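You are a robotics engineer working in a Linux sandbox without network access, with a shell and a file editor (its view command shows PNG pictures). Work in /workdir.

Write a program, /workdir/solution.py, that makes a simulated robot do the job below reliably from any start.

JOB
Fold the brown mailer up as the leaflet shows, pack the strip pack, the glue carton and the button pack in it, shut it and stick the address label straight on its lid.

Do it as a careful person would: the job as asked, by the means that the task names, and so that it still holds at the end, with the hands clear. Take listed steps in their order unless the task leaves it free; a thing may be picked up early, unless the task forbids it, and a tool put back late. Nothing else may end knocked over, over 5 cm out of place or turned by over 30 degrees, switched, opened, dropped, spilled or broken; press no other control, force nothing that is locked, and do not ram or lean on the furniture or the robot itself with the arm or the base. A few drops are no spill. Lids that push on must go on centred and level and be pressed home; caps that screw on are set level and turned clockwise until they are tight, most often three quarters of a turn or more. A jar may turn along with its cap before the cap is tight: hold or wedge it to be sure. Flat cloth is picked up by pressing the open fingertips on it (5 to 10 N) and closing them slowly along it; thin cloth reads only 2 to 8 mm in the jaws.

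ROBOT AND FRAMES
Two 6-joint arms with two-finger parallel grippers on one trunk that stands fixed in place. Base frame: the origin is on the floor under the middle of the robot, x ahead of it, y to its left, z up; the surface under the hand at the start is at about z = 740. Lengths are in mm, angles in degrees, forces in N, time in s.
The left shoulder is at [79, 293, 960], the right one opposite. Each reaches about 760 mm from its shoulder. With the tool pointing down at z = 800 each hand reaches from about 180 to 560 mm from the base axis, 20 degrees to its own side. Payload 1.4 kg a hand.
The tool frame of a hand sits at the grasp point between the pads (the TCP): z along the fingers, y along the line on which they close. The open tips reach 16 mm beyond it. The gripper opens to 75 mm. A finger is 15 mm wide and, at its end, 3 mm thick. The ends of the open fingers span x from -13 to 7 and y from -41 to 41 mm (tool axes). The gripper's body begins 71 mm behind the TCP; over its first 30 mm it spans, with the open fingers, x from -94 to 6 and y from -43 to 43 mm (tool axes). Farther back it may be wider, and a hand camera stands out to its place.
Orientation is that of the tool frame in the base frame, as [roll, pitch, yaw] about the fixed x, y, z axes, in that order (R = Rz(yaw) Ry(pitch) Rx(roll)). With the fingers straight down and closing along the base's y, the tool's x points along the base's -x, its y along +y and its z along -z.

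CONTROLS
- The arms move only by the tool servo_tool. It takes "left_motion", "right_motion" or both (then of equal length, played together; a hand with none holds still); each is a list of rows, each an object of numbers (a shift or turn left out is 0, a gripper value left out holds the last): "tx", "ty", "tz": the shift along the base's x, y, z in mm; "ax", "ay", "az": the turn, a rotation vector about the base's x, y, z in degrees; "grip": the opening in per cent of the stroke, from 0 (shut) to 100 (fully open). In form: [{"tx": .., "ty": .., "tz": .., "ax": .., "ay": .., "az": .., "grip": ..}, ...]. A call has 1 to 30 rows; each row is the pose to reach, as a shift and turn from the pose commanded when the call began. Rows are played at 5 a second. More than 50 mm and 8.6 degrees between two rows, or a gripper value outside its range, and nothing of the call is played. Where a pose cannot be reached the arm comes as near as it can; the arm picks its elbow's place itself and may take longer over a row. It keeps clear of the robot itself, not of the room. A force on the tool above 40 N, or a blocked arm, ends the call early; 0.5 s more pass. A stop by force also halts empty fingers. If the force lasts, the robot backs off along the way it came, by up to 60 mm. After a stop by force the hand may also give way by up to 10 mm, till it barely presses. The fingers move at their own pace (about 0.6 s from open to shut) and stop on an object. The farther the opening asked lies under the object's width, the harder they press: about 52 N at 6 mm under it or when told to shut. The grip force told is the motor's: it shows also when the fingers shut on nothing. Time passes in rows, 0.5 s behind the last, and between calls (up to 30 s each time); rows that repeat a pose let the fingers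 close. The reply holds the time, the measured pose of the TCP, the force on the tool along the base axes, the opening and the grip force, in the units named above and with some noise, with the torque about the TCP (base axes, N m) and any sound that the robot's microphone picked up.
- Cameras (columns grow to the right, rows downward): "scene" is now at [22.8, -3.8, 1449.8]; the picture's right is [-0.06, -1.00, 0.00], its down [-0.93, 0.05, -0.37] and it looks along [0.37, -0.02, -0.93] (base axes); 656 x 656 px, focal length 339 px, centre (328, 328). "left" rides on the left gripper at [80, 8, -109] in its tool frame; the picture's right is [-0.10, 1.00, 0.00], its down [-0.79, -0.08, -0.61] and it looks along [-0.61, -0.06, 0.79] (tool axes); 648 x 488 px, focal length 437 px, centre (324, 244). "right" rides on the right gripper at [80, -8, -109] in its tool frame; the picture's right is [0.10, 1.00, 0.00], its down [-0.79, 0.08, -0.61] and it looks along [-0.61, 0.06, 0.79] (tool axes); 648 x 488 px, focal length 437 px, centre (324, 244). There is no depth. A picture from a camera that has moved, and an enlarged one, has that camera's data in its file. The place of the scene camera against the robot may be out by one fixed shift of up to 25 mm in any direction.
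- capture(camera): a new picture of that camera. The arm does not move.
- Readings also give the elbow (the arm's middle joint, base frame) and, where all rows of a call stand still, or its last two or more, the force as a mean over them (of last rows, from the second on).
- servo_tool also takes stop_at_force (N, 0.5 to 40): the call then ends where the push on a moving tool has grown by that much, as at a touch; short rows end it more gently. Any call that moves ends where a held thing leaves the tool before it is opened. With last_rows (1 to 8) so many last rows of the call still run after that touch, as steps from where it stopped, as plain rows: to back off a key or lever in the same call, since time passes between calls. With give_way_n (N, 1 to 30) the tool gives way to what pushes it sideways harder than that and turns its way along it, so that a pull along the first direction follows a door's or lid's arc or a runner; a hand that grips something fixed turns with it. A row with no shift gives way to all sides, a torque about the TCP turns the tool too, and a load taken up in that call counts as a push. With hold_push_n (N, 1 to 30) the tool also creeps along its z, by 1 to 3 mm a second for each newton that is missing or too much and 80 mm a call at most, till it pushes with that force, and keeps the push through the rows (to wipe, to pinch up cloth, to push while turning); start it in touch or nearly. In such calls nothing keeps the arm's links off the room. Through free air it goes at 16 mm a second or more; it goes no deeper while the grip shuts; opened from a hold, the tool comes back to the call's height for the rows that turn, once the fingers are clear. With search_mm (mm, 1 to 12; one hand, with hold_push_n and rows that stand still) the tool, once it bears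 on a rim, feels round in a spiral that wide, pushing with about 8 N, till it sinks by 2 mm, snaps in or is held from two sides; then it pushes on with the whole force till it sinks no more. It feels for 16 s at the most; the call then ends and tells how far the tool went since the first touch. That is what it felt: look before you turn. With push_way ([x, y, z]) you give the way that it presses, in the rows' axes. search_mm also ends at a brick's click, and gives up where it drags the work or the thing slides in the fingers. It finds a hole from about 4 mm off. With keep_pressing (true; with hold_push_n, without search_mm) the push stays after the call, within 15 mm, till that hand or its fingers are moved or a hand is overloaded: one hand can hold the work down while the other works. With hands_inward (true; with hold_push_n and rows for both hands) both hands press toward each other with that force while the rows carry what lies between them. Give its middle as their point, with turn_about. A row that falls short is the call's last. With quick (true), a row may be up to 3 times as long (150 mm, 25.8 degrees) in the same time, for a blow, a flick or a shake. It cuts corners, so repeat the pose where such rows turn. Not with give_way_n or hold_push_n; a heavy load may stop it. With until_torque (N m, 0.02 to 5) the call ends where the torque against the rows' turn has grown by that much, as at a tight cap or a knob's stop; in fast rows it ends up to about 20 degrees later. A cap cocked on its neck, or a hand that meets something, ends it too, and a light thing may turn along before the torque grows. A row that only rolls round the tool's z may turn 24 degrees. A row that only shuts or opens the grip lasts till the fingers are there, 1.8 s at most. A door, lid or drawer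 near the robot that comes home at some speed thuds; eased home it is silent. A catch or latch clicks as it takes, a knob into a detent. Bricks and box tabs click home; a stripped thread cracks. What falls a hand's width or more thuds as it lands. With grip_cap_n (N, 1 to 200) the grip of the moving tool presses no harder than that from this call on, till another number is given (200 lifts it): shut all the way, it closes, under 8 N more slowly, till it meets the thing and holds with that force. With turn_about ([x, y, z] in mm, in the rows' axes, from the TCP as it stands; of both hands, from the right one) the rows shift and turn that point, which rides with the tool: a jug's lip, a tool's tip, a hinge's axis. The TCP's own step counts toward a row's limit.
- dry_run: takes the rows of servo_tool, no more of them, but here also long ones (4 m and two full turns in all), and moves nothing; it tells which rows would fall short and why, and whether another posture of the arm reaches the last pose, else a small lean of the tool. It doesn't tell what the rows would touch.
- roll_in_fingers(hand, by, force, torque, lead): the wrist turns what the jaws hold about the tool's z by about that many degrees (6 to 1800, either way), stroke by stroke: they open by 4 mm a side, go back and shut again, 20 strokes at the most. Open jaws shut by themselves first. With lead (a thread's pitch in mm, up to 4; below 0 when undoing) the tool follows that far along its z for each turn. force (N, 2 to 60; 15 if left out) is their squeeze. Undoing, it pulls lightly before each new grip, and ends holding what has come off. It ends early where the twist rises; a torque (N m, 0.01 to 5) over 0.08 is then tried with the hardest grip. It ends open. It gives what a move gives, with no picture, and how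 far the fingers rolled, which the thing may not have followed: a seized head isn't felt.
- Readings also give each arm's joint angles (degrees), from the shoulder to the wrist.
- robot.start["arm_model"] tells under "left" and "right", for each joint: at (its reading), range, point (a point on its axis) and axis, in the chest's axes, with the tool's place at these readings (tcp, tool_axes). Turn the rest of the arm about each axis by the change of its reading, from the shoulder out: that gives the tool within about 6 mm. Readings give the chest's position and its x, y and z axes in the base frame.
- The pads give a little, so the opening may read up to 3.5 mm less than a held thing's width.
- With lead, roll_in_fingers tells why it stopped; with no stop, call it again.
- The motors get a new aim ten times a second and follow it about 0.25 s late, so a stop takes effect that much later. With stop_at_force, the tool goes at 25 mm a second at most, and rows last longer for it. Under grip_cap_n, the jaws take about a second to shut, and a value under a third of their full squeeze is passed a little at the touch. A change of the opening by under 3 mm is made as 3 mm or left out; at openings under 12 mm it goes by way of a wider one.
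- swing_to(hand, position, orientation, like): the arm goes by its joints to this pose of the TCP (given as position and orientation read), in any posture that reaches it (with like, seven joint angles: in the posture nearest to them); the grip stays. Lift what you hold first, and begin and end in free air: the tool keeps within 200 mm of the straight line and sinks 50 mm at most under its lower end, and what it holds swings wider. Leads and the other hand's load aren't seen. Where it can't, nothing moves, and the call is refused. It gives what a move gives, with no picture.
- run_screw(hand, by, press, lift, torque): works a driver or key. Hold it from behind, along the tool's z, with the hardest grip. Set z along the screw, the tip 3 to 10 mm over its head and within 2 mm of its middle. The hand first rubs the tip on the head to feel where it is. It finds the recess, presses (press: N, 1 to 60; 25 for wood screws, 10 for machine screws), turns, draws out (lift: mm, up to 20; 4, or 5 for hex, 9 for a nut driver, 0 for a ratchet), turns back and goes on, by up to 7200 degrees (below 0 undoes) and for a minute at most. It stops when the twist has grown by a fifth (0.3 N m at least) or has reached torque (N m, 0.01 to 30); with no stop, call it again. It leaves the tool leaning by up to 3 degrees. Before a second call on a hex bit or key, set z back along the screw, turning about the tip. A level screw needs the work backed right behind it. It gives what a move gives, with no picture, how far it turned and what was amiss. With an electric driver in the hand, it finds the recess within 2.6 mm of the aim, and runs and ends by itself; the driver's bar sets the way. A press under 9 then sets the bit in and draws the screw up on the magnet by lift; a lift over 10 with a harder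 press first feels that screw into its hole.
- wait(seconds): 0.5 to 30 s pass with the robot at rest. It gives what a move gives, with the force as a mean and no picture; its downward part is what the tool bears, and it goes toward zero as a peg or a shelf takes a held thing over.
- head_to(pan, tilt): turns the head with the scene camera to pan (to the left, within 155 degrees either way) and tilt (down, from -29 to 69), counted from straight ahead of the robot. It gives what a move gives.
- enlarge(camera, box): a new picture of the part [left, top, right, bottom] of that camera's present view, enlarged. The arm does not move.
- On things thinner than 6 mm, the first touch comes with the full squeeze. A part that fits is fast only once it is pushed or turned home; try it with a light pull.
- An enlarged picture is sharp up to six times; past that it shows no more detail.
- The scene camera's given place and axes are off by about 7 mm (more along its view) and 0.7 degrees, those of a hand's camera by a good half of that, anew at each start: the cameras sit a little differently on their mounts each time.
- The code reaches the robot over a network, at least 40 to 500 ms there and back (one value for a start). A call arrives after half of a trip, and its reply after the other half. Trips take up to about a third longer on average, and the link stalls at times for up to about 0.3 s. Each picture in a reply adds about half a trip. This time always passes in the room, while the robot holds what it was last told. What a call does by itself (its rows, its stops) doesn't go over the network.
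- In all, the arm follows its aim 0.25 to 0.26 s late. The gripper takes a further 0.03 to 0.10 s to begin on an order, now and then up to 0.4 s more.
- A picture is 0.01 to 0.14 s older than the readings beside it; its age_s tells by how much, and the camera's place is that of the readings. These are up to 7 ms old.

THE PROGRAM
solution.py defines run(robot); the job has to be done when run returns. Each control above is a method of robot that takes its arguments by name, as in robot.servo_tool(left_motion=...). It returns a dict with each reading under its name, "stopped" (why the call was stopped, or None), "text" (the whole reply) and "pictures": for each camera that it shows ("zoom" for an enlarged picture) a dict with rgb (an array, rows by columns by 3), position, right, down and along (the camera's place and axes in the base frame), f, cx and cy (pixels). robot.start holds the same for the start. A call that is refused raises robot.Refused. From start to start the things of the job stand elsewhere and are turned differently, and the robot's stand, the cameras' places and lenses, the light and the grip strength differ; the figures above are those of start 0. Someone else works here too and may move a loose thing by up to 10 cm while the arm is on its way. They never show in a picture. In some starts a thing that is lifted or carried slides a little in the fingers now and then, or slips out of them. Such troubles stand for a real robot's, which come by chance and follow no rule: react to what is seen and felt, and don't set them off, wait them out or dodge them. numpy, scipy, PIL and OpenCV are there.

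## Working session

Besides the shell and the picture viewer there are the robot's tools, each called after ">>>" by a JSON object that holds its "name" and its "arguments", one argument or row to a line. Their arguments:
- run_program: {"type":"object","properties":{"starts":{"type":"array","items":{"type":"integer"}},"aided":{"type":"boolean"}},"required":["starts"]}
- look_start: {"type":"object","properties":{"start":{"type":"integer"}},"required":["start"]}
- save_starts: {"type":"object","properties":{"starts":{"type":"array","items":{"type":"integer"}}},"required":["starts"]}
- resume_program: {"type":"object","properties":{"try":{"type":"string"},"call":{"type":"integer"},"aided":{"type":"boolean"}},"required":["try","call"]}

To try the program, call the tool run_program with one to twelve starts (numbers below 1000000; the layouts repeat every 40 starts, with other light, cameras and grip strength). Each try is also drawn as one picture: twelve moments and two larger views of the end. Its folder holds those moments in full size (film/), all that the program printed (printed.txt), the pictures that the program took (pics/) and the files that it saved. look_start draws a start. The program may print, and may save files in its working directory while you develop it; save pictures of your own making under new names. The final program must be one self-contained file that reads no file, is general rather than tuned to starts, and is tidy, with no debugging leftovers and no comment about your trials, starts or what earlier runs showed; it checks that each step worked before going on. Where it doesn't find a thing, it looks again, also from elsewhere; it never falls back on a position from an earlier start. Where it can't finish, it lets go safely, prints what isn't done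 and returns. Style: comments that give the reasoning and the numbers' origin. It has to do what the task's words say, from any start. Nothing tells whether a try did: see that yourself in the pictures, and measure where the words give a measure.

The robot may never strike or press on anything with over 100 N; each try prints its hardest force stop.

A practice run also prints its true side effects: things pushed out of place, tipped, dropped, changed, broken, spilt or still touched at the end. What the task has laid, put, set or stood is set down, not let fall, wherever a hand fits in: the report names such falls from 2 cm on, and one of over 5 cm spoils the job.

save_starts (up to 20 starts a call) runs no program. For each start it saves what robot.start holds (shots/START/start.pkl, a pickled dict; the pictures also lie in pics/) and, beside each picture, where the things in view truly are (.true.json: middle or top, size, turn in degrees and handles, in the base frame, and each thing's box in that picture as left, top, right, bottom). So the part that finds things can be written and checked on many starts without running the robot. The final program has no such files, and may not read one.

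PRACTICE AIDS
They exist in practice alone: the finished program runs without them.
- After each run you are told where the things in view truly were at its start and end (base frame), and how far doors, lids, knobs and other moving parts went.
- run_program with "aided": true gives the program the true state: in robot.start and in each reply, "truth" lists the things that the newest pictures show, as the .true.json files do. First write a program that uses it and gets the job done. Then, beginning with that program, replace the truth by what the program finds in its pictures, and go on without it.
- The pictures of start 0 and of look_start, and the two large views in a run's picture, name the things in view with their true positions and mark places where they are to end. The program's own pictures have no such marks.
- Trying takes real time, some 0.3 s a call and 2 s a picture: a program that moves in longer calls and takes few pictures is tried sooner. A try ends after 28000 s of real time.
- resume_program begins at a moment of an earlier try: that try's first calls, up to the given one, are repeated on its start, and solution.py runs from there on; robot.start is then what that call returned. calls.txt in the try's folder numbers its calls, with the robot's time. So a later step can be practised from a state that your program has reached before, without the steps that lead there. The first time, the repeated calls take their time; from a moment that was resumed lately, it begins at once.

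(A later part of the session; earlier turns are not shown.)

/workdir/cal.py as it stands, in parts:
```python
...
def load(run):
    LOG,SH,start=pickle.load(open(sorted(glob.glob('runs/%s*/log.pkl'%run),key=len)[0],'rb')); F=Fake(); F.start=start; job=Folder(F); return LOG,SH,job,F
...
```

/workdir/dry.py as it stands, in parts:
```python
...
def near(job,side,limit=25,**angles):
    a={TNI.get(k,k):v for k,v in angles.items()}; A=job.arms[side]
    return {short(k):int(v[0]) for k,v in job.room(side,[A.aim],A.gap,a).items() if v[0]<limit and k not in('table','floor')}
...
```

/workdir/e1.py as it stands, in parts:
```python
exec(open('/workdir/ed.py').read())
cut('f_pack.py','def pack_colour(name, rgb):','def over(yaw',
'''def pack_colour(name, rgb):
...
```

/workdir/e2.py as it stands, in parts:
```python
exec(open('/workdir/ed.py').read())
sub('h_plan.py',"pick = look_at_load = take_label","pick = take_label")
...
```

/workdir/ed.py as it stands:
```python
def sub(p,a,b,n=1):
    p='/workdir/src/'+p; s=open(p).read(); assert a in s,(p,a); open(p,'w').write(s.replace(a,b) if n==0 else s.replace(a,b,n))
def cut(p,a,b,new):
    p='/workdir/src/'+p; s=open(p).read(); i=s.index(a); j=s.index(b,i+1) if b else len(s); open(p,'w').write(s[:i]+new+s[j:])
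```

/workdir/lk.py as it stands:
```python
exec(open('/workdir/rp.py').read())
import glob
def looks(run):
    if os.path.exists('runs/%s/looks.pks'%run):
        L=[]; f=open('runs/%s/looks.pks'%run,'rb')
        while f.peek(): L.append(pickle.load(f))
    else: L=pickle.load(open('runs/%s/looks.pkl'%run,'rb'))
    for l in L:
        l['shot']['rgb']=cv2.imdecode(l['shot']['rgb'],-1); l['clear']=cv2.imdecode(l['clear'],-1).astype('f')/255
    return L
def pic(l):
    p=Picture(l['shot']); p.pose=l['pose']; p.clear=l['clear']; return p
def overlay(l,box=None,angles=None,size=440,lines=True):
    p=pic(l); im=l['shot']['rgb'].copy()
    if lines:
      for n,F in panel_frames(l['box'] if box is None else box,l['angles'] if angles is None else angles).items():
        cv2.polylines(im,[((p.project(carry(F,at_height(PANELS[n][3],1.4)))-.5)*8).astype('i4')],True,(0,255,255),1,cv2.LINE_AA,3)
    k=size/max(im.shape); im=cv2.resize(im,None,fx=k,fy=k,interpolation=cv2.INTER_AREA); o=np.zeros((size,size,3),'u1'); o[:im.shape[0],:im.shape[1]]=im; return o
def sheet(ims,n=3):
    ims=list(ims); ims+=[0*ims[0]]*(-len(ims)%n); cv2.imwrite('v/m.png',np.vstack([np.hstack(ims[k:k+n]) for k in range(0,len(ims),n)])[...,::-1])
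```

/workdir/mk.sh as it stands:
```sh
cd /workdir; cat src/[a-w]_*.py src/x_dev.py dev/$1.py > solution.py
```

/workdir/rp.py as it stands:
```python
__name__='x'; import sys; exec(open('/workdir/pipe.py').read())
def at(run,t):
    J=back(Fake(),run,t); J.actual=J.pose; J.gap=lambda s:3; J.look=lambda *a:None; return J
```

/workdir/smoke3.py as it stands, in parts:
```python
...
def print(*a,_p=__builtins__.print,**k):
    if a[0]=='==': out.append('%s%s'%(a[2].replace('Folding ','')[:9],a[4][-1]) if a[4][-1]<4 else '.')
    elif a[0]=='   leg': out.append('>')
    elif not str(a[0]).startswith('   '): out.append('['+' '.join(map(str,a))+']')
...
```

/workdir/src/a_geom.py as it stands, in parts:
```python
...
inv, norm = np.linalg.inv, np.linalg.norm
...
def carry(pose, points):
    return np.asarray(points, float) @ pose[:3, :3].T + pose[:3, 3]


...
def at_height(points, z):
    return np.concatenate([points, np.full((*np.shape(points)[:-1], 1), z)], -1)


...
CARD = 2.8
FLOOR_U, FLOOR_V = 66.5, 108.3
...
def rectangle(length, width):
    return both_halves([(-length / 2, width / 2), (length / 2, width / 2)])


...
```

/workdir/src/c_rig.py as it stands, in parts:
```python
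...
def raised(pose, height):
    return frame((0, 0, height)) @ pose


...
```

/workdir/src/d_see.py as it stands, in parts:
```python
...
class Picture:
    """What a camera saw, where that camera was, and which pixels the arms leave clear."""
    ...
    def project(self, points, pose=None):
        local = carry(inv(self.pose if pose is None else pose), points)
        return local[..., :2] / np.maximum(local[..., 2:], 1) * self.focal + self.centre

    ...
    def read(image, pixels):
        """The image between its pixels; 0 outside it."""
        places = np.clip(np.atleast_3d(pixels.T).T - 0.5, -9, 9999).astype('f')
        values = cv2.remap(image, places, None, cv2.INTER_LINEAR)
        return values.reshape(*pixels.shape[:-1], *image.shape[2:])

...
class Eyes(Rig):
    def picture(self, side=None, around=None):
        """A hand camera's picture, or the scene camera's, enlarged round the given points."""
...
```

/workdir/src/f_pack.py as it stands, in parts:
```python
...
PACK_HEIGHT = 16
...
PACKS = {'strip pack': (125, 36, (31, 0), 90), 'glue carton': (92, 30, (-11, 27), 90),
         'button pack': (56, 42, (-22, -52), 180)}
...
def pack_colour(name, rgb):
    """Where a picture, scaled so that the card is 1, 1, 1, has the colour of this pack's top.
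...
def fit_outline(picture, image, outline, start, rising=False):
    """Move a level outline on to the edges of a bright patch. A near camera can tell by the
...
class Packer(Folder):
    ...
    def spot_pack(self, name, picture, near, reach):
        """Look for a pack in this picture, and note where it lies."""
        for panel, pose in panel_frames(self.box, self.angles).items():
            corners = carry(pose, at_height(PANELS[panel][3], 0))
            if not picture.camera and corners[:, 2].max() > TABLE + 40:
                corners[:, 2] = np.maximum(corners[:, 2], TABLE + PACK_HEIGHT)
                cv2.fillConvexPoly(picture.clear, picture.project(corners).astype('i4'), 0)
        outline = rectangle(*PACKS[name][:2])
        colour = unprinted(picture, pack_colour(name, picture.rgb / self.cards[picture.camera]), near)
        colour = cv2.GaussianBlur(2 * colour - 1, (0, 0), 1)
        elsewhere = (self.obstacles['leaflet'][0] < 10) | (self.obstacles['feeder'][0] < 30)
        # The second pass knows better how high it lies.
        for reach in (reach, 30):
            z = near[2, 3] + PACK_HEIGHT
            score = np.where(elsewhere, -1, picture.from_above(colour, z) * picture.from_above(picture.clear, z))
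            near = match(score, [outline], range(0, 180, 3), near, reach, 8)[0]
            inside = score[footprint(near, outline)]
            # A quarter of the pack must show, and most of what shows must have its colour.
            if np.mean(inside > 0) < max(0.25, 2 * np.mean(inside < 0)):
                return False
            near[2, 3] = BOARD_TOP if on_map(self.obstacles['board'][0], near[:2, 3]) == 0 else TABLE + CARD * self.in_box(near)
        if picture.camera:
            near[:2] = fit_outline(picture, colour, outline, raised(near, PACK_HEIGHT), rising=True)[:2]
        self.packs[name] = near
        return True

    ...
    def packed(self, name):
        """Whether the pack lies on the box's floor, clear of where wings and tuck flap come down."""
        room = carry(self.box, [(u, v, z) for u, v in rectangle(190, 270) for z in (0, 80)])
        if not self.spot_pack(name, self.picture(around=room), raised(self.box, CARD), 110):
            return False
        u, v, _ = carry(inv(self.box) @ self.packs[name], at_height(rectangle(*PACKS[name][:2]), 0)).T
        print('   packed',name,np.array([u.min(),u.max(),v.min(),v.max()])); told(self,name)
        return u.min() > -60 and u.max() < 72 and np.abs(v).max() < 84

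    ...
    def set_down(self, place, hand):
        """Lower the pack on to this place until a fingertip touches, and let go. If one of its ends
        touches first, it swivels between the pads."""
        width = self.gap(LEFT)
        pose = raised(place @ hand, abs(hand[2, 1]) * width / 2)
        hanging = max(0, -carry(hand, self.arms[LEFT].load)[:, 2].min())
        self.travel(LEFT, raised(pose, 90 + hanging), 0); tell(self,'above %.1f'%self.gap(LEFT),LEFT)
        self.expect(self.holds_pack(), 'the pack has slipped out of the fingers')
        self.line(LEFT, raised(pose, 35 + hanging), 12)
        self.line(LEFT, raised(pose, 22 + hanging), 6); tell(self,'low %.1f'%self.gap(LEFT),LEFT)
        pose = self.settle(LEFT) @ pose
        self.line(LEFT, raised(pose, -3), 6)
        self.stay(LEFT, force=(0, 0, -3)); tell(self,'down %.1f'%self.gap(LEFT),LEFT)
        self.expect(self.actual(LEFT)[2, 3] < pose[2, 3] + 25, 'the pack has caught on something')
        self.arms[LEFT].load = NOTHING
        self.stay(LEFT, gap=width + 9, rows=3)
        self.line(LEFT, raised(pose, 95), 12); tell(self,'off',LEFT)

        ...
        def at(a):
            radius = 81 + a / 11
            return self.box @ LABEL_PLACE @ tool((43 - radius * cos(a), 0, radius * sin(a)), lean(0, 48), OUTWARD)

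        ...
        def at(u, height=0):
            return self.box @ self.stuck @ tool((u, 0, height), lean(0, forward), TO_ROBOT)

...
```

```bash
cd /workdir; cat > pk.py <<'E'
exec(open('/workdir/lk.py').read())
import json
J=at('104_start64',1448); ims=[]
for n,names in ((556,['strip pack']),(589,['strip pack','glue carton']),(613,['glue carton']),(634,['button pack']),(657,list(PACKS))):
    j=json.load(open(f'runs/104_start64/pics/{n}_zoom.json')); rgb=cv2.imread(f'runs/104_start64/pics/{n}_zoom.png')[...,::-1].copy()
    j=j.get('camera',j) if isinstance(j.get('camera'),dict) else j
    if n==556: __builtins__.print(j)
    shot=dict(j,rgb=rgb); p=Picture(shot); p.pose=p.given@J.scene_error; im=rgb.copy()
    for name in names:
        p.clear[:]=1; ok=J.spot_pack(name,p,raised(J.box,CARD),110)
        mk=pack_colour(name,p.rgb/J.cards[None]); cv2.drawContours(im,cv2.findContours(mk.astype('u1'),0,1)[0],-1,(0,255,0),1)
        if ok:
            u,v,_=carry(inv(J.box)@J.packs[name],at_height(rectangle(*PACKS[name][:2]),0)).T; __builtins__.print(n,name,np.array([u.min(),u.max(),v.min(),v.max()]))
            cv2.polylines(im,[p.project(carry(J.packs[name],at_height(rectangle(*PACKS[name][:2]),16))).astype('i4')],True,(255,0,0),1)
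        else: __builtins__.print(n,name,'no')
    k=440/max(im.shape); im=cv2.resize(im,None,fx=k,fy=k); o=np.zeros((440,440,3),'u1'); o[:im.shape[0],:im.shape[1]]=im; ims.append(o)
sheet(ims)
E
python3 pk.py 2>&1 | tail -12 | cut -c1-400
```

```text
{'position': [34.0, -0.0, 1458.1], 'right': [-0.0008, -1.0, 0.0], 'down': [-0.8822, 0.0007, -0.4708], 'along': [0.4708, -0.0004, -0.8822], 'f': 1635.5, 'cx': 686.3, 'cy': 297.7, 'age_s': 0.03}
556 strip pack no
589 strip pack [ -1.1  60.  -50.2  79.6]
589 glue carton no
613 glue carton [-32.9   6.4  -6.3  88.3]
634 button pack no
657 strip pack [  2.9  64.  -50.4  79.4]
657 glue carton [-27.    7.7 -13.9  79.5]
657 button pack [-59.2  -1.1 -72.7 -27.7]
```

View /workdir/v/m.png

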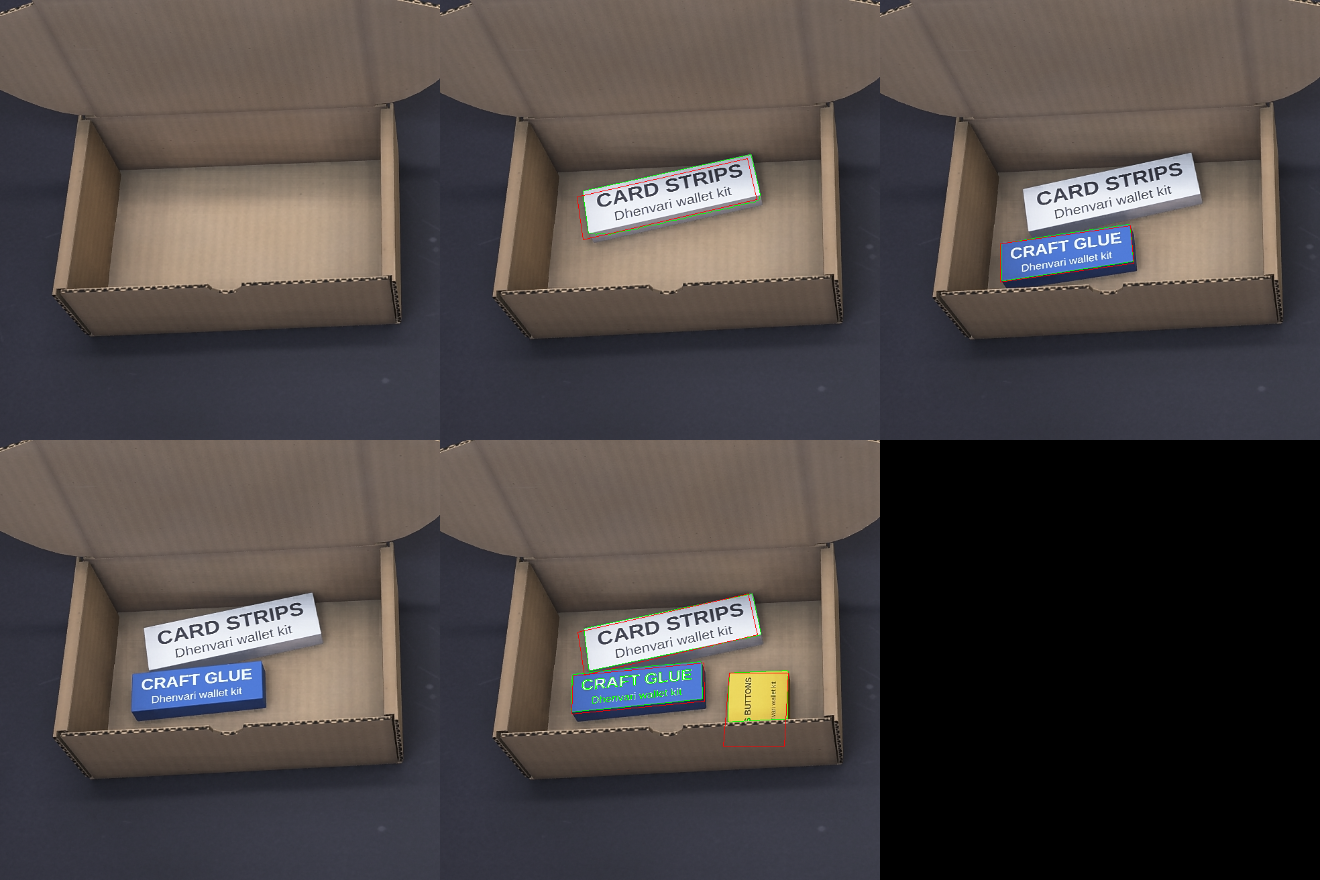

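```bash
cd /workdir; cat > e3.py <<'E'
exec(open('/workdir/ed.py').read())
sub('f_pack.py',"""        if picture.camera:
            near[:2] = fit_outline(picture, colour, outline, raised(near, PACK_HEIGHT), rising=True)[:2]
""","""        near[:2] = fit_outline(picture, colour, outline, raised(near, PACK_HEIGHT), rising=bool(picture.camera))[:2]
""")
sub('f_pack.py',"u.min() > -60 and u.max() < 72","u.min() > 7 - FLOOR_U and u.max() < FLOOR_U + 5")
E
python3 e3.py; grep -n "FLOOR_U" src/a_geom.py | head -3; sh mk.sh f1; python3 pk.py 2>&1 | tail -8 | cut -c1-400; cat > sp.py <<'E'
exec(open('/workdir/pipe.py').read())
import json,glob
E
sleep 60; cat v/s12.txt; cat dev/f1.py; sed -n 1,40p pipe.py
```

```text
106:FLOOR_U, FLOOR_V = 66.5, 108.3
556 strip pack no
589 strip pack [ -0.7  59.1 -53.9  75.8]
589 glue carton no
613 glue carton [-32.5   7.7  -6.5  88.3]
634 button pack no
657 strip pack [  5.7  64.  -53.5  76. ]
657 glue carton [-25.9   9.4 -13.   80.6]
657 button pack [-57.1  -0.7 -72.5 -30. ]
Traceback (most recent call last):
  File "/workdir/smoke3.py", line 24, in <module>
    try: J.fold(); out.append('P'); J.pack(); out.append('C'); J.close(); out.append('L'); J.stick_label()
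                                    ~~~~~~^^
  File "<string>", line 2293, in pack
  File "<string>", line 2248, in work
  File "<string>", line 2098, in bring
  File "<string>", line 2068, in choose
  File "<string>", line 1959, in __init__
  File "<string>", line 1946, in <lambda>
  File "<string>", line 1861, in put_in
  File "<string>", line 1843, in set_down
ValueError: zero-size array to reduction operation minimum which has no identity
def trial(robot):
    job=Job(robot); job.start(); job.fold(); job.pack(); job.close(); job.stick_label(); told(job,'address label'); print('ALL DONE')
TRIES=4
__name__='x'; exec(open('/workdir/plan.py').read())
W=pickle.load(open('worlds.pkl','rb'))
def world(k,cls=None):
    w=W[k]; J=(cls or Planner)(Fake()); J.box=w['box']; J.board=w["board"]; J.label=w["label"]; J.packs={n:pickle.load(open("packs.pkl","rb"))[k][n.split()[0]] for n in PACKS}
    J.keep_clear('board',footprint(w['board'],BOARD),766); J.keep_clear('feeder',footprint(w['label']@frame((33,0,0)),FEEDER)|footprint(w['label'],LABEL),815)
    J.keep_clear('leaflet',(GRID[...,0]>w['foot'])&(abs(GRID[...,1]-w['ly'][1]+205)<205)|(GRID[...,0]>900),1140); return J
if sys.argv[0]=='pipe.py':
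  for k in map(int,sys.argv[2:]):
    J=world(k); out=[]; t=time.time()
    for name,step,*ch in PLAN[slice(*map(int,sys.argv[1].split(':')))] :
        L=ways(step,*ch); way,route=J.choose(L); v=list(product(*ch))[L.index(way)]
        if route: J.box=route[-1]
        out.append('%s%s %s%s'%(name[:7],'LR'[v[0]<0],J.why[-1],'@%d,%d,%d'%(*J.box[:2,3],yaw_of(J.box)) if route else ''))
        R=Rehearsal(J,way)
        if J.why[-1]<0: out[-1]+=str({k:v for k,v in why(J,R.notes,J.box).items() if v<0})
        J.angles=R.angles
    print(k,'%.0fs'%(time.time()-t),' | '.join(out),flush=True)
```

```bash
cd /workdir; cat > e4.py <<'E'
exec(open('/workdir/ed.py').read())
sub('f_pack.py',"hanging = max(0, -carry(hand, self.arms[LEFT].load)[:, 2].min())","hanging = -carry(hand, self.arms[LEFT].load)[:, 2].min(initial=0)")
sub('f_pack.py',"u.min() > 7 - FLOOR_U","u.min() > 5 - FLOOR_U")
E
python3 e4.py; sh mk.sh f1; (python3 smoke3.py 12 > v/s12.txt 2>&1 &) ; python3 smoke3.py 30; sleep 10; cat v/s12.txt
```

```text
30 75s > back2 front2 > . > . . . . . . . > . P . . . C > . > . . > . L . .
12 77s > . > . back1 > . . . . > . . > . > > . P . . . C > > . > > . . > . L . .
```

>>> {"name": "run_program", "arguments": {
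  "starts": [45,46,48,49,51,53,55,57,59,62,63,76],
  "aided": true
}}

```text
start 45: the program ran to its end; ended at 1704 s after 752 calls; force stops 1, the hardest at 40 N; side effects: none; picture: runs/108_start45/film.png
truly, at the start (base frame, mm): brown mailer middle [323.0, 39.0, 741.0], turned -89.0 degrees; strip pack middle [383.0, 515.0, 757.0], turned 14.0 degrees; brown mailer inside top [327.0, 39.0, 743.0], turned -89.0 degrees; glue carton middle [401.0, 442.0, 757.0], turned 14.0 degrees; button pack middle [419.0, 369.0, 757.0], turned 14.0 degrees; brown mailer front wall middle [220.0, 37.0, 741.0], turned to 0.0 degrees (shut 90.0, open 0.0); brown mailer right front ear middle [224.0, -98.0, 741.0], turned to -0.0 degrees (shut 90.0, open 0.0); brown mailer right outer wall middle [326.0, -106.0, 741.0], turned to 0.0 degrees (shut 90.0, open 0.0); brown mailer back wall middle [426.0, 42.0, 741.0], turned to -0.0 degrees (shut 90.0, open 0.0); brown mailer right wall top middle [327.0, -145.0, 741.0], turned to 0.0 degrees (shut 90.0, open 0.0); brown mailer left front ear middle [218.0, 172.0, 741.0], turned to -0.0 degrees (shut 90.0, open 0.0); brown mailer left outer wall middle [319.0, 184.0, 741.0], turned to 0.0 degrees (shut 90.0, open 0.0); brown mailer right back ear middle [427.0, -93.0, 741.0], turned to 0.0 degrees (shut 90.0, open 0.0); brown mailer right inner wall middle [328.0, -185.0, 741.0], turned to 0.0 degrees (shut 90.0, open 0.0); brown mailer left wall top middle [318.0, 224.0, 741.0], turned to 0.0 degrees (shut 90.0, open 0.0); brown mailer left back ear middle [421.0, 177.0, 741.0], turned to 0.0 degrees (shut 90.0, open 0.0)
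truly, at the end (base frame, mm): brown mailer middle [427.0, 7.0, 741.0], turned -67.0 degrees; button pack middle [428.0, -48.0, 751.0], turned 25.0 degrees; address label middle [434.0, -14.0, 814.0], turned -68.0 degrees; label feeder middle [410.0, -359.0, 777.0], turned -83.0 degrees; order picking board middle [402.0, 442.0, 744.0], turned 14.0 degrees; brown mailer left wall top middle [387.0, 104.0, 815.0], turned to 82.3 degrees (shut 90.0, open 0.0); brown mailer left outer wall middle [385.0, 108.0, 778.0], turned to 89.7 degrees (shut 90.0, open 0.0); brown mailer left inner wall middle [388.0, 101.0, 779.0], turned to 97.1 degrees (shut 90.0, open 0.0); brown mailer left lid wing middle [392.0, 95.0, 785.0], turned to 94.7 degrees (shut 90.0, open 0.0); brown mailer left front ear middle [353.0, 90.0, 777.0], turned to 89.6 degrees (shut 90.0, open 0.0); brown mailer right front ear middle [434.0, -104.0, 777.0], turned to 89.6 degrees (shut 90.0, open 0.0); brown mailer right wall top middle [468.0, -90.0, 814.0], turned to 91.4 degrees (shut 90.0, open 0.0); brown mailer right outer wall middle [469.0, -93.0, 778.0], turned to 89.6 degrees (shut 90.0, open 0.0); brown mailer right inner wall middle [466.0, -86.0, 778.0], turned to 88.1 degrees (shut 90.0, open 0.0); brown mailer right lid wing middle [463.0, -76.0, 785.0], turned to 102.4 degrees (shut 90.0, open 0.0); brown mailer front wall middle [366.0, -18.0, 778.0], turned to 89.4 degrees (shut 90.0, open 0.0)
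truly, parts that move: brown mailer front wall turns from 90 (shut) to 0 (open) degrees: 0 at the start, 0 to 121.9 on the way, 89.4 at the end; brown mailer right front ear turns from 90 (shut) to 0 (open) degrees: -0 at the start, -0.9 to 165.5 on the way, 89.6 at the end; brown mailer right outer wall turns from 90 (shut) to 0 (open) degrees: 0 at the start, -3.8 to 90.3 on the way, 89.6 at the end; brown mailer back wall turns from 90 (shut) to 0 (open) degrees: -0 at the start, -0 to 145.7 on the way, 90.6 at the end; brown mailer right wall top turns from 90 (shut) to 0 (open) degrees: 0 at the start, -0.7 to 99.4 on the way, 91.4 at the end; brown mailer left front ear turns from 90 (shut) to 0 (open) degrees: -0 at the start, -0 to 159.2 on the way, 89.6 at the end; brown mailer left outer wall turns from 90 (shut) to 0 (open) degrees: 0 at the start, -0.1 to 90.4 on the way, 89.7 at the end; brown mailer right back ear turns from 90 (shut) to 0 (open) degrees: 0 at the start, -9.8 to 158.9 on the way, 89.6 at the end
Laying the label on: an arm was stopped on its way
label [ -3.7 -22. ] -0.9949449201343897
label [ -1.7 -21.9] -1.0037476160623535
ALL DONE
cpu 215 mem 246

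start 46: the program ran to its end; ended at 1662 s after 758 calls; force stops 1, the hardest at 40 N; side effects: none; picture: runs/108_start46/film.png
truly, at the start (base frame, mm): brown mailer middle [314.0, -32.0, 741.0], turned -116.0 degrees; strip pack middle [462.0, 305.0, 757.0], turned -160.0 degrees; brown mailer inside top [318.0, -34.0, 743.0], turned -116.0 degrees; glue carton middle [437.0, 376.0, 757.0], turned -160.0 degrees; button pack middle [412.0, 446.0, 757.0], turned -160.0 degrees; brown mailer front wall middle [222.0, 14.0, 741.0], turned to 0.0 degrees (shut 90.0, open 0.0); brown mailer right outer wall middle [250.0, -162.0, 741.0], turned to 0.0 degrees (shut 90.0, open 0.0); brown mailer right front ear middle [163.0, -108.0, 741.0], turned to -0.0 degrees (shut 90.0, open 0.0); brown mailer back wall middle [407.0, -78.0, 741.0], turned to -0.0 degrees (shut 90.0, open 0.0); brown mailer left outer wall middle [379.0, 98.0, 741.0], turned to 0.0 degrees (shut 90.0, open 0.0); brown mailer left front ear middle [283.0, 134.0, 741.0], turned to -0.0 degrees (shut 90.0, open 0.0); brown mailer right wall top middle [232.0, -197.0, 741.0], turned to 0.0 degrees (shut 90.0, open 0.0); brown mailer right back ear middle [345.0, -198.0, 741.0], turned to 0.0 degrees (shut 90.0, open 0.0); brown mailer left back ear middle [465.0, 44.0, 741.0], turned to 0.0 degrees (shut 90.0, open 0.0); brown mailer left wall top middle [397.0, 134.0, 741.0], turned to 0.0 degrees (shut 90.0, open 0.0); brown mailer right inner wall middle [215.0, -233.0, 741.0], turned to 0.0 degrees (shut 90.0, open 0.0)
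truly, at the end (base frame, mm): brown mailer middle [437.0, 1.0, 741.0], turned -70.0 degrees; button pack middle [434.0, -55.0, 751.0], turned -159.0 degrees; address label middle [441.0, -19.0, 814.0], turned -70.0 degrees; label feeder middle [446.0, -394.0, 777.0], turned -78.0 degrees; order picking board middle [439.0, 376.0, 744.0], turned -160.0 degrees; brown mailer left wall top middle [401.0, 99.0, 815.0], turned to 78.7 degrees (shut 90.0, open 0.0); brown mailer right front ear middle [439.0, -111.0, 777.0], turned to 89.6 degrees (shut 90.0, open 0.0); brown mailer left outer wall middle [400.0, 102.0, 778.0], turned to 89.7 degrees (shut 90.0, open 0.0); brown mailer right wall top middle [473.0, -98.0, 815.0], turned to 89.7 degrees (shut 90.0, open 0.0); brown mailer left inner wall middle [403.0, 96.0, 780.0], turned to 100.6 degrees (shut 90.0, open 0.0); brown mailer left front ear middle [367.0, 87.0, 777.0], turned to 89.6 degrees (shut 90.0, open 0.0); brown mailer left lid wing middle [406.0, 89.0, 785.0], turned to 96.8 degrees (shut 90.0, open 0.0); brown mailer right outer wall middle [474.0, -101.0, 778.0], turned to 89.6 degrees (shut 90.0, open 0.0); brown mailer right inner wall middle [472.0, -95.0, 779.0], turned to 89.8 degrees (shut 90.0, open 0.0); brown mailer right lid wing middle [470.0, -86.0, 785.0], turned to 99.4 degrees (shut 90.0, open 0.0); brown mailer front wall middle [374.0, -22.0, 778.0], turned to 89.4 degrees (shut 90.0, open 0.0)
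truly, parts that move: brown mailer front wall turns from 90 (shut) to 0 (open) degrees: 0 at the start, 0 to 111.2 on the way, 89.4 at the end; brown mailer right outer wall turns from 90 (shut) to 0 (open) degrees: 0 at the start, -4.6 to 90.3 on the way, 89.6 at the end; brown mailer right front ear turns from 90 (shut) to 0 (open) degrees: -0 at the start, -1.1 to 157.4 on the way, 89.6 at the end; brown mailer back wall turns from 90 (shut) to 0 (open) degrees: -0 at the start, -0 to 144.9 on the way, 90.6 at the end; brown mailer left outer wall turns from 90 (shut) to 0 (open) degrees: 0 at the start, -0.4 to 90.4 on the way, 89.7 at the end; brown mailer left front ear turns from 90 (shut) to 0 (open) degrees: -0 at the start, -0 to 165.1 on the way, 89.6 at the end; brown mailer right wall top turns from 90 (shut) to 0 (open) degrees: 0 at the start, -1.4 to 99.4 on the way, 89.7 at the end; brown mailer right back ear turns from 90 (shut) to 0 (open) degrees: 0 at the start, -8.4 to 155.8 on the way, 89.6 at the end
Packing the strip pack: the strip pack is not between the fingers
Packing the strip pack: the strip pack is not between the fingers
Packing the strip pack: the strip pack is not between the fingers
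Packing the glue carton: an arm was stopped on its way
label [ -5.4 -19. ] -0.6236700010581676
label [ -5.3 -18.9] -0.6438721720170297
ALL DONE
cpu 250 mem 236

start 48: the program ran to its end; ended at 1708 s after 731 calls; force stops 0; side effects: none; picture: runs/108_start48/film.png
truly, at the start (base frame, mm): brown mailer middle [343.0, -75.0, 741.0], turned -88.0 degrees; strip pack middle [340.0, 330.0, 757.0], turned 122.0 degrees; brown mailer inside top [347.0, -75.0, 743.0], turned -88.0 degrees; glue carton middle [404.0, 369.0, 757.0], turned 122.0 degrees; button pack middle [468.0, 408.0, 757.0], turned 122.0 degrees; address label middle [422.0, -393.0, 815.0], turned -91.0 degrees; brown mailer front wall middle [241.0, -80.0, 741.0], turned to 0.0 degrees (shut 90.0, open 0.0); brown mailer back wall middle [446.0, -71.0, 741.0], turned to -0.0 degrees (shut 90.0, open 0.0); brown mailer right outer wall middle [349.0, -220.0, 741.0], turned to 0.0 degrees (shut 90.0, open 0.0); brown mailer right front ear middle [247.0, -214.0, 741.0], turned to -0.0 degrees (shut 90.0, open 0.0); brown mailer left outer wall middle [338.0, 69.0, 741.0], turned to 0.0 degrees (shut 90.0, open 0.0); brown mailer left front ear middle [236.0, 55.0, 741.0], turned to -0.0 degrees (shut 90.0, open 0.0); brown mailer right back ear middle [450.0, -206.0, 741.0], turned to 0.0 degrees (shut 90.0, open 0.0); brown mailer right wall top middle [351.0, -260.0, 741.0], turned to 0.0 degrees (shut 90.0, open 0.0); brown mailer left back ear middle [440.0, 64.0, 741.0], turned to 0.0 degrees (shut 90.0, open 0.0); brown mailer left inner wall middle [334.0, 149.0, 741.0], turned to 0.0 degrees (shut 90.0, open 0.0)
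truly, at the end (base frame, mm): brown mailer middle [430.0, -24.0, 741.0], turned -68.0 degrees; button pack middle [428.0, -83.0, 751.0], turned -159.0 degrees; address label middle [433.0, -44.0, 814.0], turned -68.0 degrees; label feeder middle [455.0, -394.0, 777.0], turned -91.0 degrees; order picking board middle [405.0, 369.0, 744.0], turned 122.0 degrees; brown mailer right front ear middle [434.0, -135.0, 777.0], turned to 89.6 degrees (shut 90.0, open 0.0); brown mailer right wall top middle [468.0, -121.0, 815.0], turned to 90.3 degrees (shut 90.0, open 0.0); brown mailer right outer wall middle [470.0, -125.0, 778.0], turned to 89.6 degrees (shut 90.0, open 0.0); brown mailer left wall top middle [391.0, 74.0, 815.0], turned to 85.8 degrees (shut 90.0, open 0.0); brown mailer right inner wall middle [467.0, -118.0, 778.0], turned to 89.1 degrees (shut 90.0, open 0.0); brown mailer right lid wing middle [465.0, -109.0, 785.0], turned to 99.5 degrees (shut 90.0, open 0.0); brown mailer left outer wall middle [390.0, 77.0, 778.0], turned to 89.6 degrees (shut 90.0, open 0.0); brown mailer left inner wall middle [392.0, 71.0, 779.0], turned to 93.6 degrees (shut 90.0, open 0.0); brown mailer left lid wing middle [397.0, 63.0, 785.0], turned to 99.6 degrees (shut 90.0, open 0.0); brown mailer left front ear middle [357.0, 61.0, 777.0], turned to 89.6 degrees (shut 90.0, open 0.0); brown mailer front wall middle [368.0, -48.0, 778.0], turned to 89.4 degrees (shut 90.0, open 0.0)
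truly, parts that move: brown mailer front wall turns from 90 (shut) to 0 (open) degrees: 0 at the start, 0 to 115 on the way, 89.4 at the end; brown mailer back wall turns from 90 (shut) to 0 (open) degrees: -0 at the start, -0 to 145.2 on the way, 90.6 at the end; brown mailer right outer wall turns from 90 (shut) to 0 (open) degrees: 0 at the start, -3.5 to 90.3 on the way, 89.6 at the end; brown mailer right front ear turns from 90 (shut) to 0 (open) degrees: -0 at the start, -0.5 to 165.7 on the way, 89.6 at the end; brown mailer left outer wall turns from 90 (shut) to 0 (open) degrees: 0 at the start, -1.3 to 90.4 on the way, 89.6 at the end; brown mailer left front ear turns from 90 (shut) to 0 (open) degrees: -0 at the start, -0 to 160.4 on the way, 89.6 at the end; brown mailer right back ear turns from 90 (shut) to 0 (open) degrees: 0 at the start, -9 to 153.6 on the way, 89.6 at the end; brown mailer right wall top turns from 90 (shut) to 0 (open) degrees: 0 at the start, -0.9 to 99.5 on the way, 90.3 at the end
label [ -3.8 -19.8] -0.19672261293194185
label [ -3.8 -19.7] -0.20502945198901573
ALL DONE
cpu 224 mem 242

start 49: the program ran to its end; ended at 1825 s after 773 calls; force stops 1, the hardest at 40 N; side effects: none; picture: runs/108_start49/film.png
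truly, at the start (base frame, mm): brown mailer middle [381.0, 70.0, 741.0], turned -93.0 degrees; strip pack middle [590.0, 577.0, 757.0], turned -18.0 degrees; brown mailer inside top [385.0, 70.0, 743.0], turned -93.0 degrees; glue carton middle [568.0, 505.0, 757.0], turned -18.0 degrees; button pack middle [545.0, 434.0, 757.0], turned -18.0 degrees; address label middle [463.0, -299.0, 815.0], turned -66.0 degrees; label feeder middle [493.0, -286.0, 777.0], turned -66.0 degrees; brown mailer right inner wall middle [368.0, -154.0, 741.0], turned to 0.0 degrees (shut 90.0, open 0.0); brown mailer right wall top middle [370.0, -115.0, 741.0], turned to 0.0 degrees (shut 90.0, open 0.0); brown mailer right outer wall middle [372.0, -75.0, 741.0], turned to 0.0 degrees (shut 90.0, open 0.0); brown mailer right front ear middle [271.0, -59.0, 741.0], turned to -0.0 degrees (shut 90.0, open 0.0); brown mailer right back ear middle [474.0, -71.0, 741.0], turned to 0.0 degrees (shut 90.0, open 0.0); order picking board middle [568.0, 505.0, 744.0], turned -18.0 degrees; brown mailer left inner wall middle [394.0, 294.0, 741.0], turned to 0.0 degrees (shut 90.0, open 0.0)
truly, at the end (base frame, mm): brown mailer middle [451.0, 26.0, 741.0], turned -71.0 degrees; button pack middle [441.0, -36.0, 751.0], turned 19.0 degrees; address label middle [451.0, 8.0, 814.0], turned -70.0 degrees; label feeder middle [493.0, -286.0, 777.0], turned -66.0 degrees; brown mailer left wall top middle [416.0, 125.0, 815.0], turned to 85.9 degrees (shut 90.0, open 0.0); brown mailer left outer wall middle [415.0, 128.0, 778.0], turned to 89.6 degrees (shut 90.0, open 0.0); brown mailer left inner wall middle [417.0, 121.0, 779.0], turned to 93.5 degrees (shut 90.0, open 0.0); brown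 mailer left front ear middle [381.0, 112.0, 777.0], turned to 89.6 degrees (shut 90.0, open 0.0); order picking board middle [568.0, 506.0, 744.0], turned -17.0 degrees; brown mailer left lid wing middle [420.0, 113.0, 785.0], turned to 99.5 degrees (shut 90.0, open 0.0); brown mailer right front ear middle [451.0, -86.0, 777.0], turned to 89.6 degrees (shut 90.0, open 0.0); brown mailer right wall top middle [486.0, -74.0, 815.0], turned to 90.3 degrees (shut 90.0, open 0.0); brown mailer right outer wall middle [487.0, -77.0, 778.0], turned to 89.6 degrees (shut 90.0, open 0.0); brown mailer right inner wall middle [484.0, -70.0, 778.0], turned to 89.1 degrees (shut 90.0, open 0.0); brown mailer right lid wing middle [481.0, -60.0, 785.0], turned to 102.4 degrees (shut 90.0, open 0.0); brown mailer lid middle [451.0, 26.0, 812.0], turned to 91.0 degrees (shut 90.0, open 0.0)
truly, parts that move: brown mailer right inner wall turns from 90 (shut) to 0 (open) degrees: 0 at the start, -0.3 to 108.8 on the way, 89.1 at the end; brown mailer right wall top turns from 90 (shut) to 0 (open) degrees: 0 at the start, -0.6 to 99.4 on the way, 90.3 at the end; brown mailer right outer wall turns from 90 (shut) to 0 (open) degrees: 0 at the start, -2.4 to 90.4 on the way, 89.6 at the end; brown mailer right front ear turns from 90 (shut) to 0 (open) degrees: -0 at the start, -1 to 165.7 on the way, 89.6 at the end; brown mailer right back ear turns from 90 (shut) to 0 (open) degrees: 0 at the start, -20 to 156 on the way, 89.6 at the end; brown mailer left inner wall turns from 90 (shut) to 0 (open) degrees: 0 at the start, -0.6 to 109.3 on the way, 93.5 at the end; brown mailer left wall top turns from 90 (shut) to 0 (open) degrees: 0 at the start, -0.8 to 98.1 on the way, 85.9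 at the end; brown mailer left front ear turns from 90 (shut) to 0 (open) degrees: -0 at the start, -0 to 160.3 on the way, 89.6 at the end
Folding front: an arm was stopped on its way
label [ -4.9 -16.2] -0.04021569603985734
label [ -4.9 -16.2] -0.13775696087322697
ALL DONE
cpu 201 mem 244

start 51: the program ran to its end; ended at 1671 s after 720 calls; force stops 0; side effects: none; picture: runs/108_start51/film.png
truly, at the start (base frame, mm): brown mailer middle [383.0, -22.0, 741.0], turned -79.0 degrees; strip pack middle [496.0, 449.0, 757.0], turned -32.0 degrees; brown mailer inside top [387.0, -21.0, 743.0], turned -79.0 degrees; glue carton middle [456.0, 385.0, 757.0], turned -32.0 degrees; button pack middle [417.0, 321.0, 757.0], turned -32.0 degrees; address label middle [424.0, -407.0, 815.0], turned -83.0 degrees; brown mailer left inner wall middle [339.0, 198.0, 741.0], turned to 0.0 degrees (shut 90.0, open 0.0); brown mailer left wall top middle [347.0, 159.0, 741.0], turned to 0.0 degrees (shut 90.0, open 0.0); brown mailer left outer wall middle [355.0, 120.0, 741.0], turned to 0.0 degrees (shut 90.0, open 0.0); brown mailer left front ear middle [257.0, 90.0, 741.0], turned to -0.0 degrees (shut 90.0, open 0.0); label feeder middle [457.0, -402.0, 777.0], turned -83.0 degrees; brown mailer left back ear middle [457.0, 130.0, 741.0], turned to 0.0 degrees (shut 90.0, open 0.0); order picking board middle [456.0, 385.0, 744.0], turned -32.0 degrees; brown mailer right inner wall middle [427.0, -242.0, 741.0], turned to 0.0 degrees (shut 90.0, open 0.0); brown mailer left lid wing middle [560.0, 140.0, 741.0], turned to 0.0 degrees (shut 90.0, open 0.0); brown mailer right front ear middle [310.0, -175.0, 741.0], turned to -0.0 degrees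 (shut 90.0, open 0.0)
truly, at the end (base frame, mm): brown mailer middle [449.0, 4.0, 741.0], turned -68.0 degrees; button pack middle [444.0, -59.0, 751.0], turned 22.0 degrees; address label middle [461.0, -19.0, 814.0], turned -69.0 degrees; label feeder middle [457.0, -402.0, 777.0], turned -83.0 degrees; order picking board middle [457.0, 386.0, 744.0], turned -31.0 degrees; brown mailer left wall top middle [409.0, 101.0, 815.0], turned to 88.9 degrees (shut 90.0, open 0.0); brown mailer right front ear middle [454.0, -107.0, 777.0], turned to 89.6 degrees (shut 90.0, open 0.0); brown mailer left outer wall middle [408.0, 104.0, 778.0], turned to 89.6 degrees (shut 90.0, open 0.0); brown mailer right wall top middle [488.0, -94.0, 814.0], turned to 90.9 degrees (shut 90.0, open 0.0); brown mailer left front ear middle [375.0, 87.0, 777.0], turned to 89.6 degrees (shut 90.0, open 0.0); brown mailer left lid wing middle [415.0, 90.0, 785.0], turned to 99.6 degrees (shut 90.0, open 0.0); brown mailer right outer wall middle [489.0, -97.0, 778.0], turned to 89.6 degrees (shut 90.0, open 0.0); brown mailer right inner wall middle [487.0, -90.0, 778.0], turned to 88.5 degrees (shut 90.0, open 0.0); brown mailer right lid wing middle [484.0, -80.0, 785.0], turned to 102.6 degrees (shut 90.0, open 0.0); brown mailer front wall middle [387.0, -21.0, 778.0], turned to 89.4 degrees (shut 90.0, open 0.0); brown mailer tuck flap middle [389.0, -20.0, 777.0], turned to 88.3 degrees (shut 90.0, open 0.0)
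truly, parts that move: brown mailer left inner wall turns from 90 (shut) to 0 (open) degrees: 0 at the start, -0.6 to 109.7 on the way, 90.5 at the end; brown mailer left wall top turns from 90 (shut) to 0 (open) degrees: 0 at the start, -0.9 to 97.4 on the way, 88.9 at the end; brown mailer left outer wall turns from 90 (shut) to 0 (open) degrees: 0 at the start, -0.8 to 90.4 on the way, 89.6 at the end; brown mailer left front ear turns from 90 (shut) to 0 (open) degrees: -0 at the start, -0 to 159.2 on the way, 89.6 at the end; brown mailer left back ear turns from 90 (shut) to 0 (open) degrees: 0 at the start, -19.5 to 155.8 on the way, 89.6 at the end; brown mailer right inner wall turns from 90 (shut) to 0 (open) degrees: 0 at the start, -0.1 to 108.1 on the way, 88.5 at the end; brown mailer left lid wing turns from 90 (shut) to 0 (open) degrees: 0 at the start, -14.6 to 172 on the way, 99.6 at the end; brown mailer right front ear turns from 90 (shut) to 0 (open) degrees: -0 at the start, -0.7 to 156.3 on the way, 89.6 at the end
label [  1.3 -26.1] -1.121981017047343
label [  1.1 -26. ] -1.1309606752804107
ALL DONE
cpu 220 mem 239

start 53: the program ran to its end; ended at 1906 s after 748 calls; force stops 4, the hardest at 42 N; side effects: none; picture: runs/108_start53/film.png
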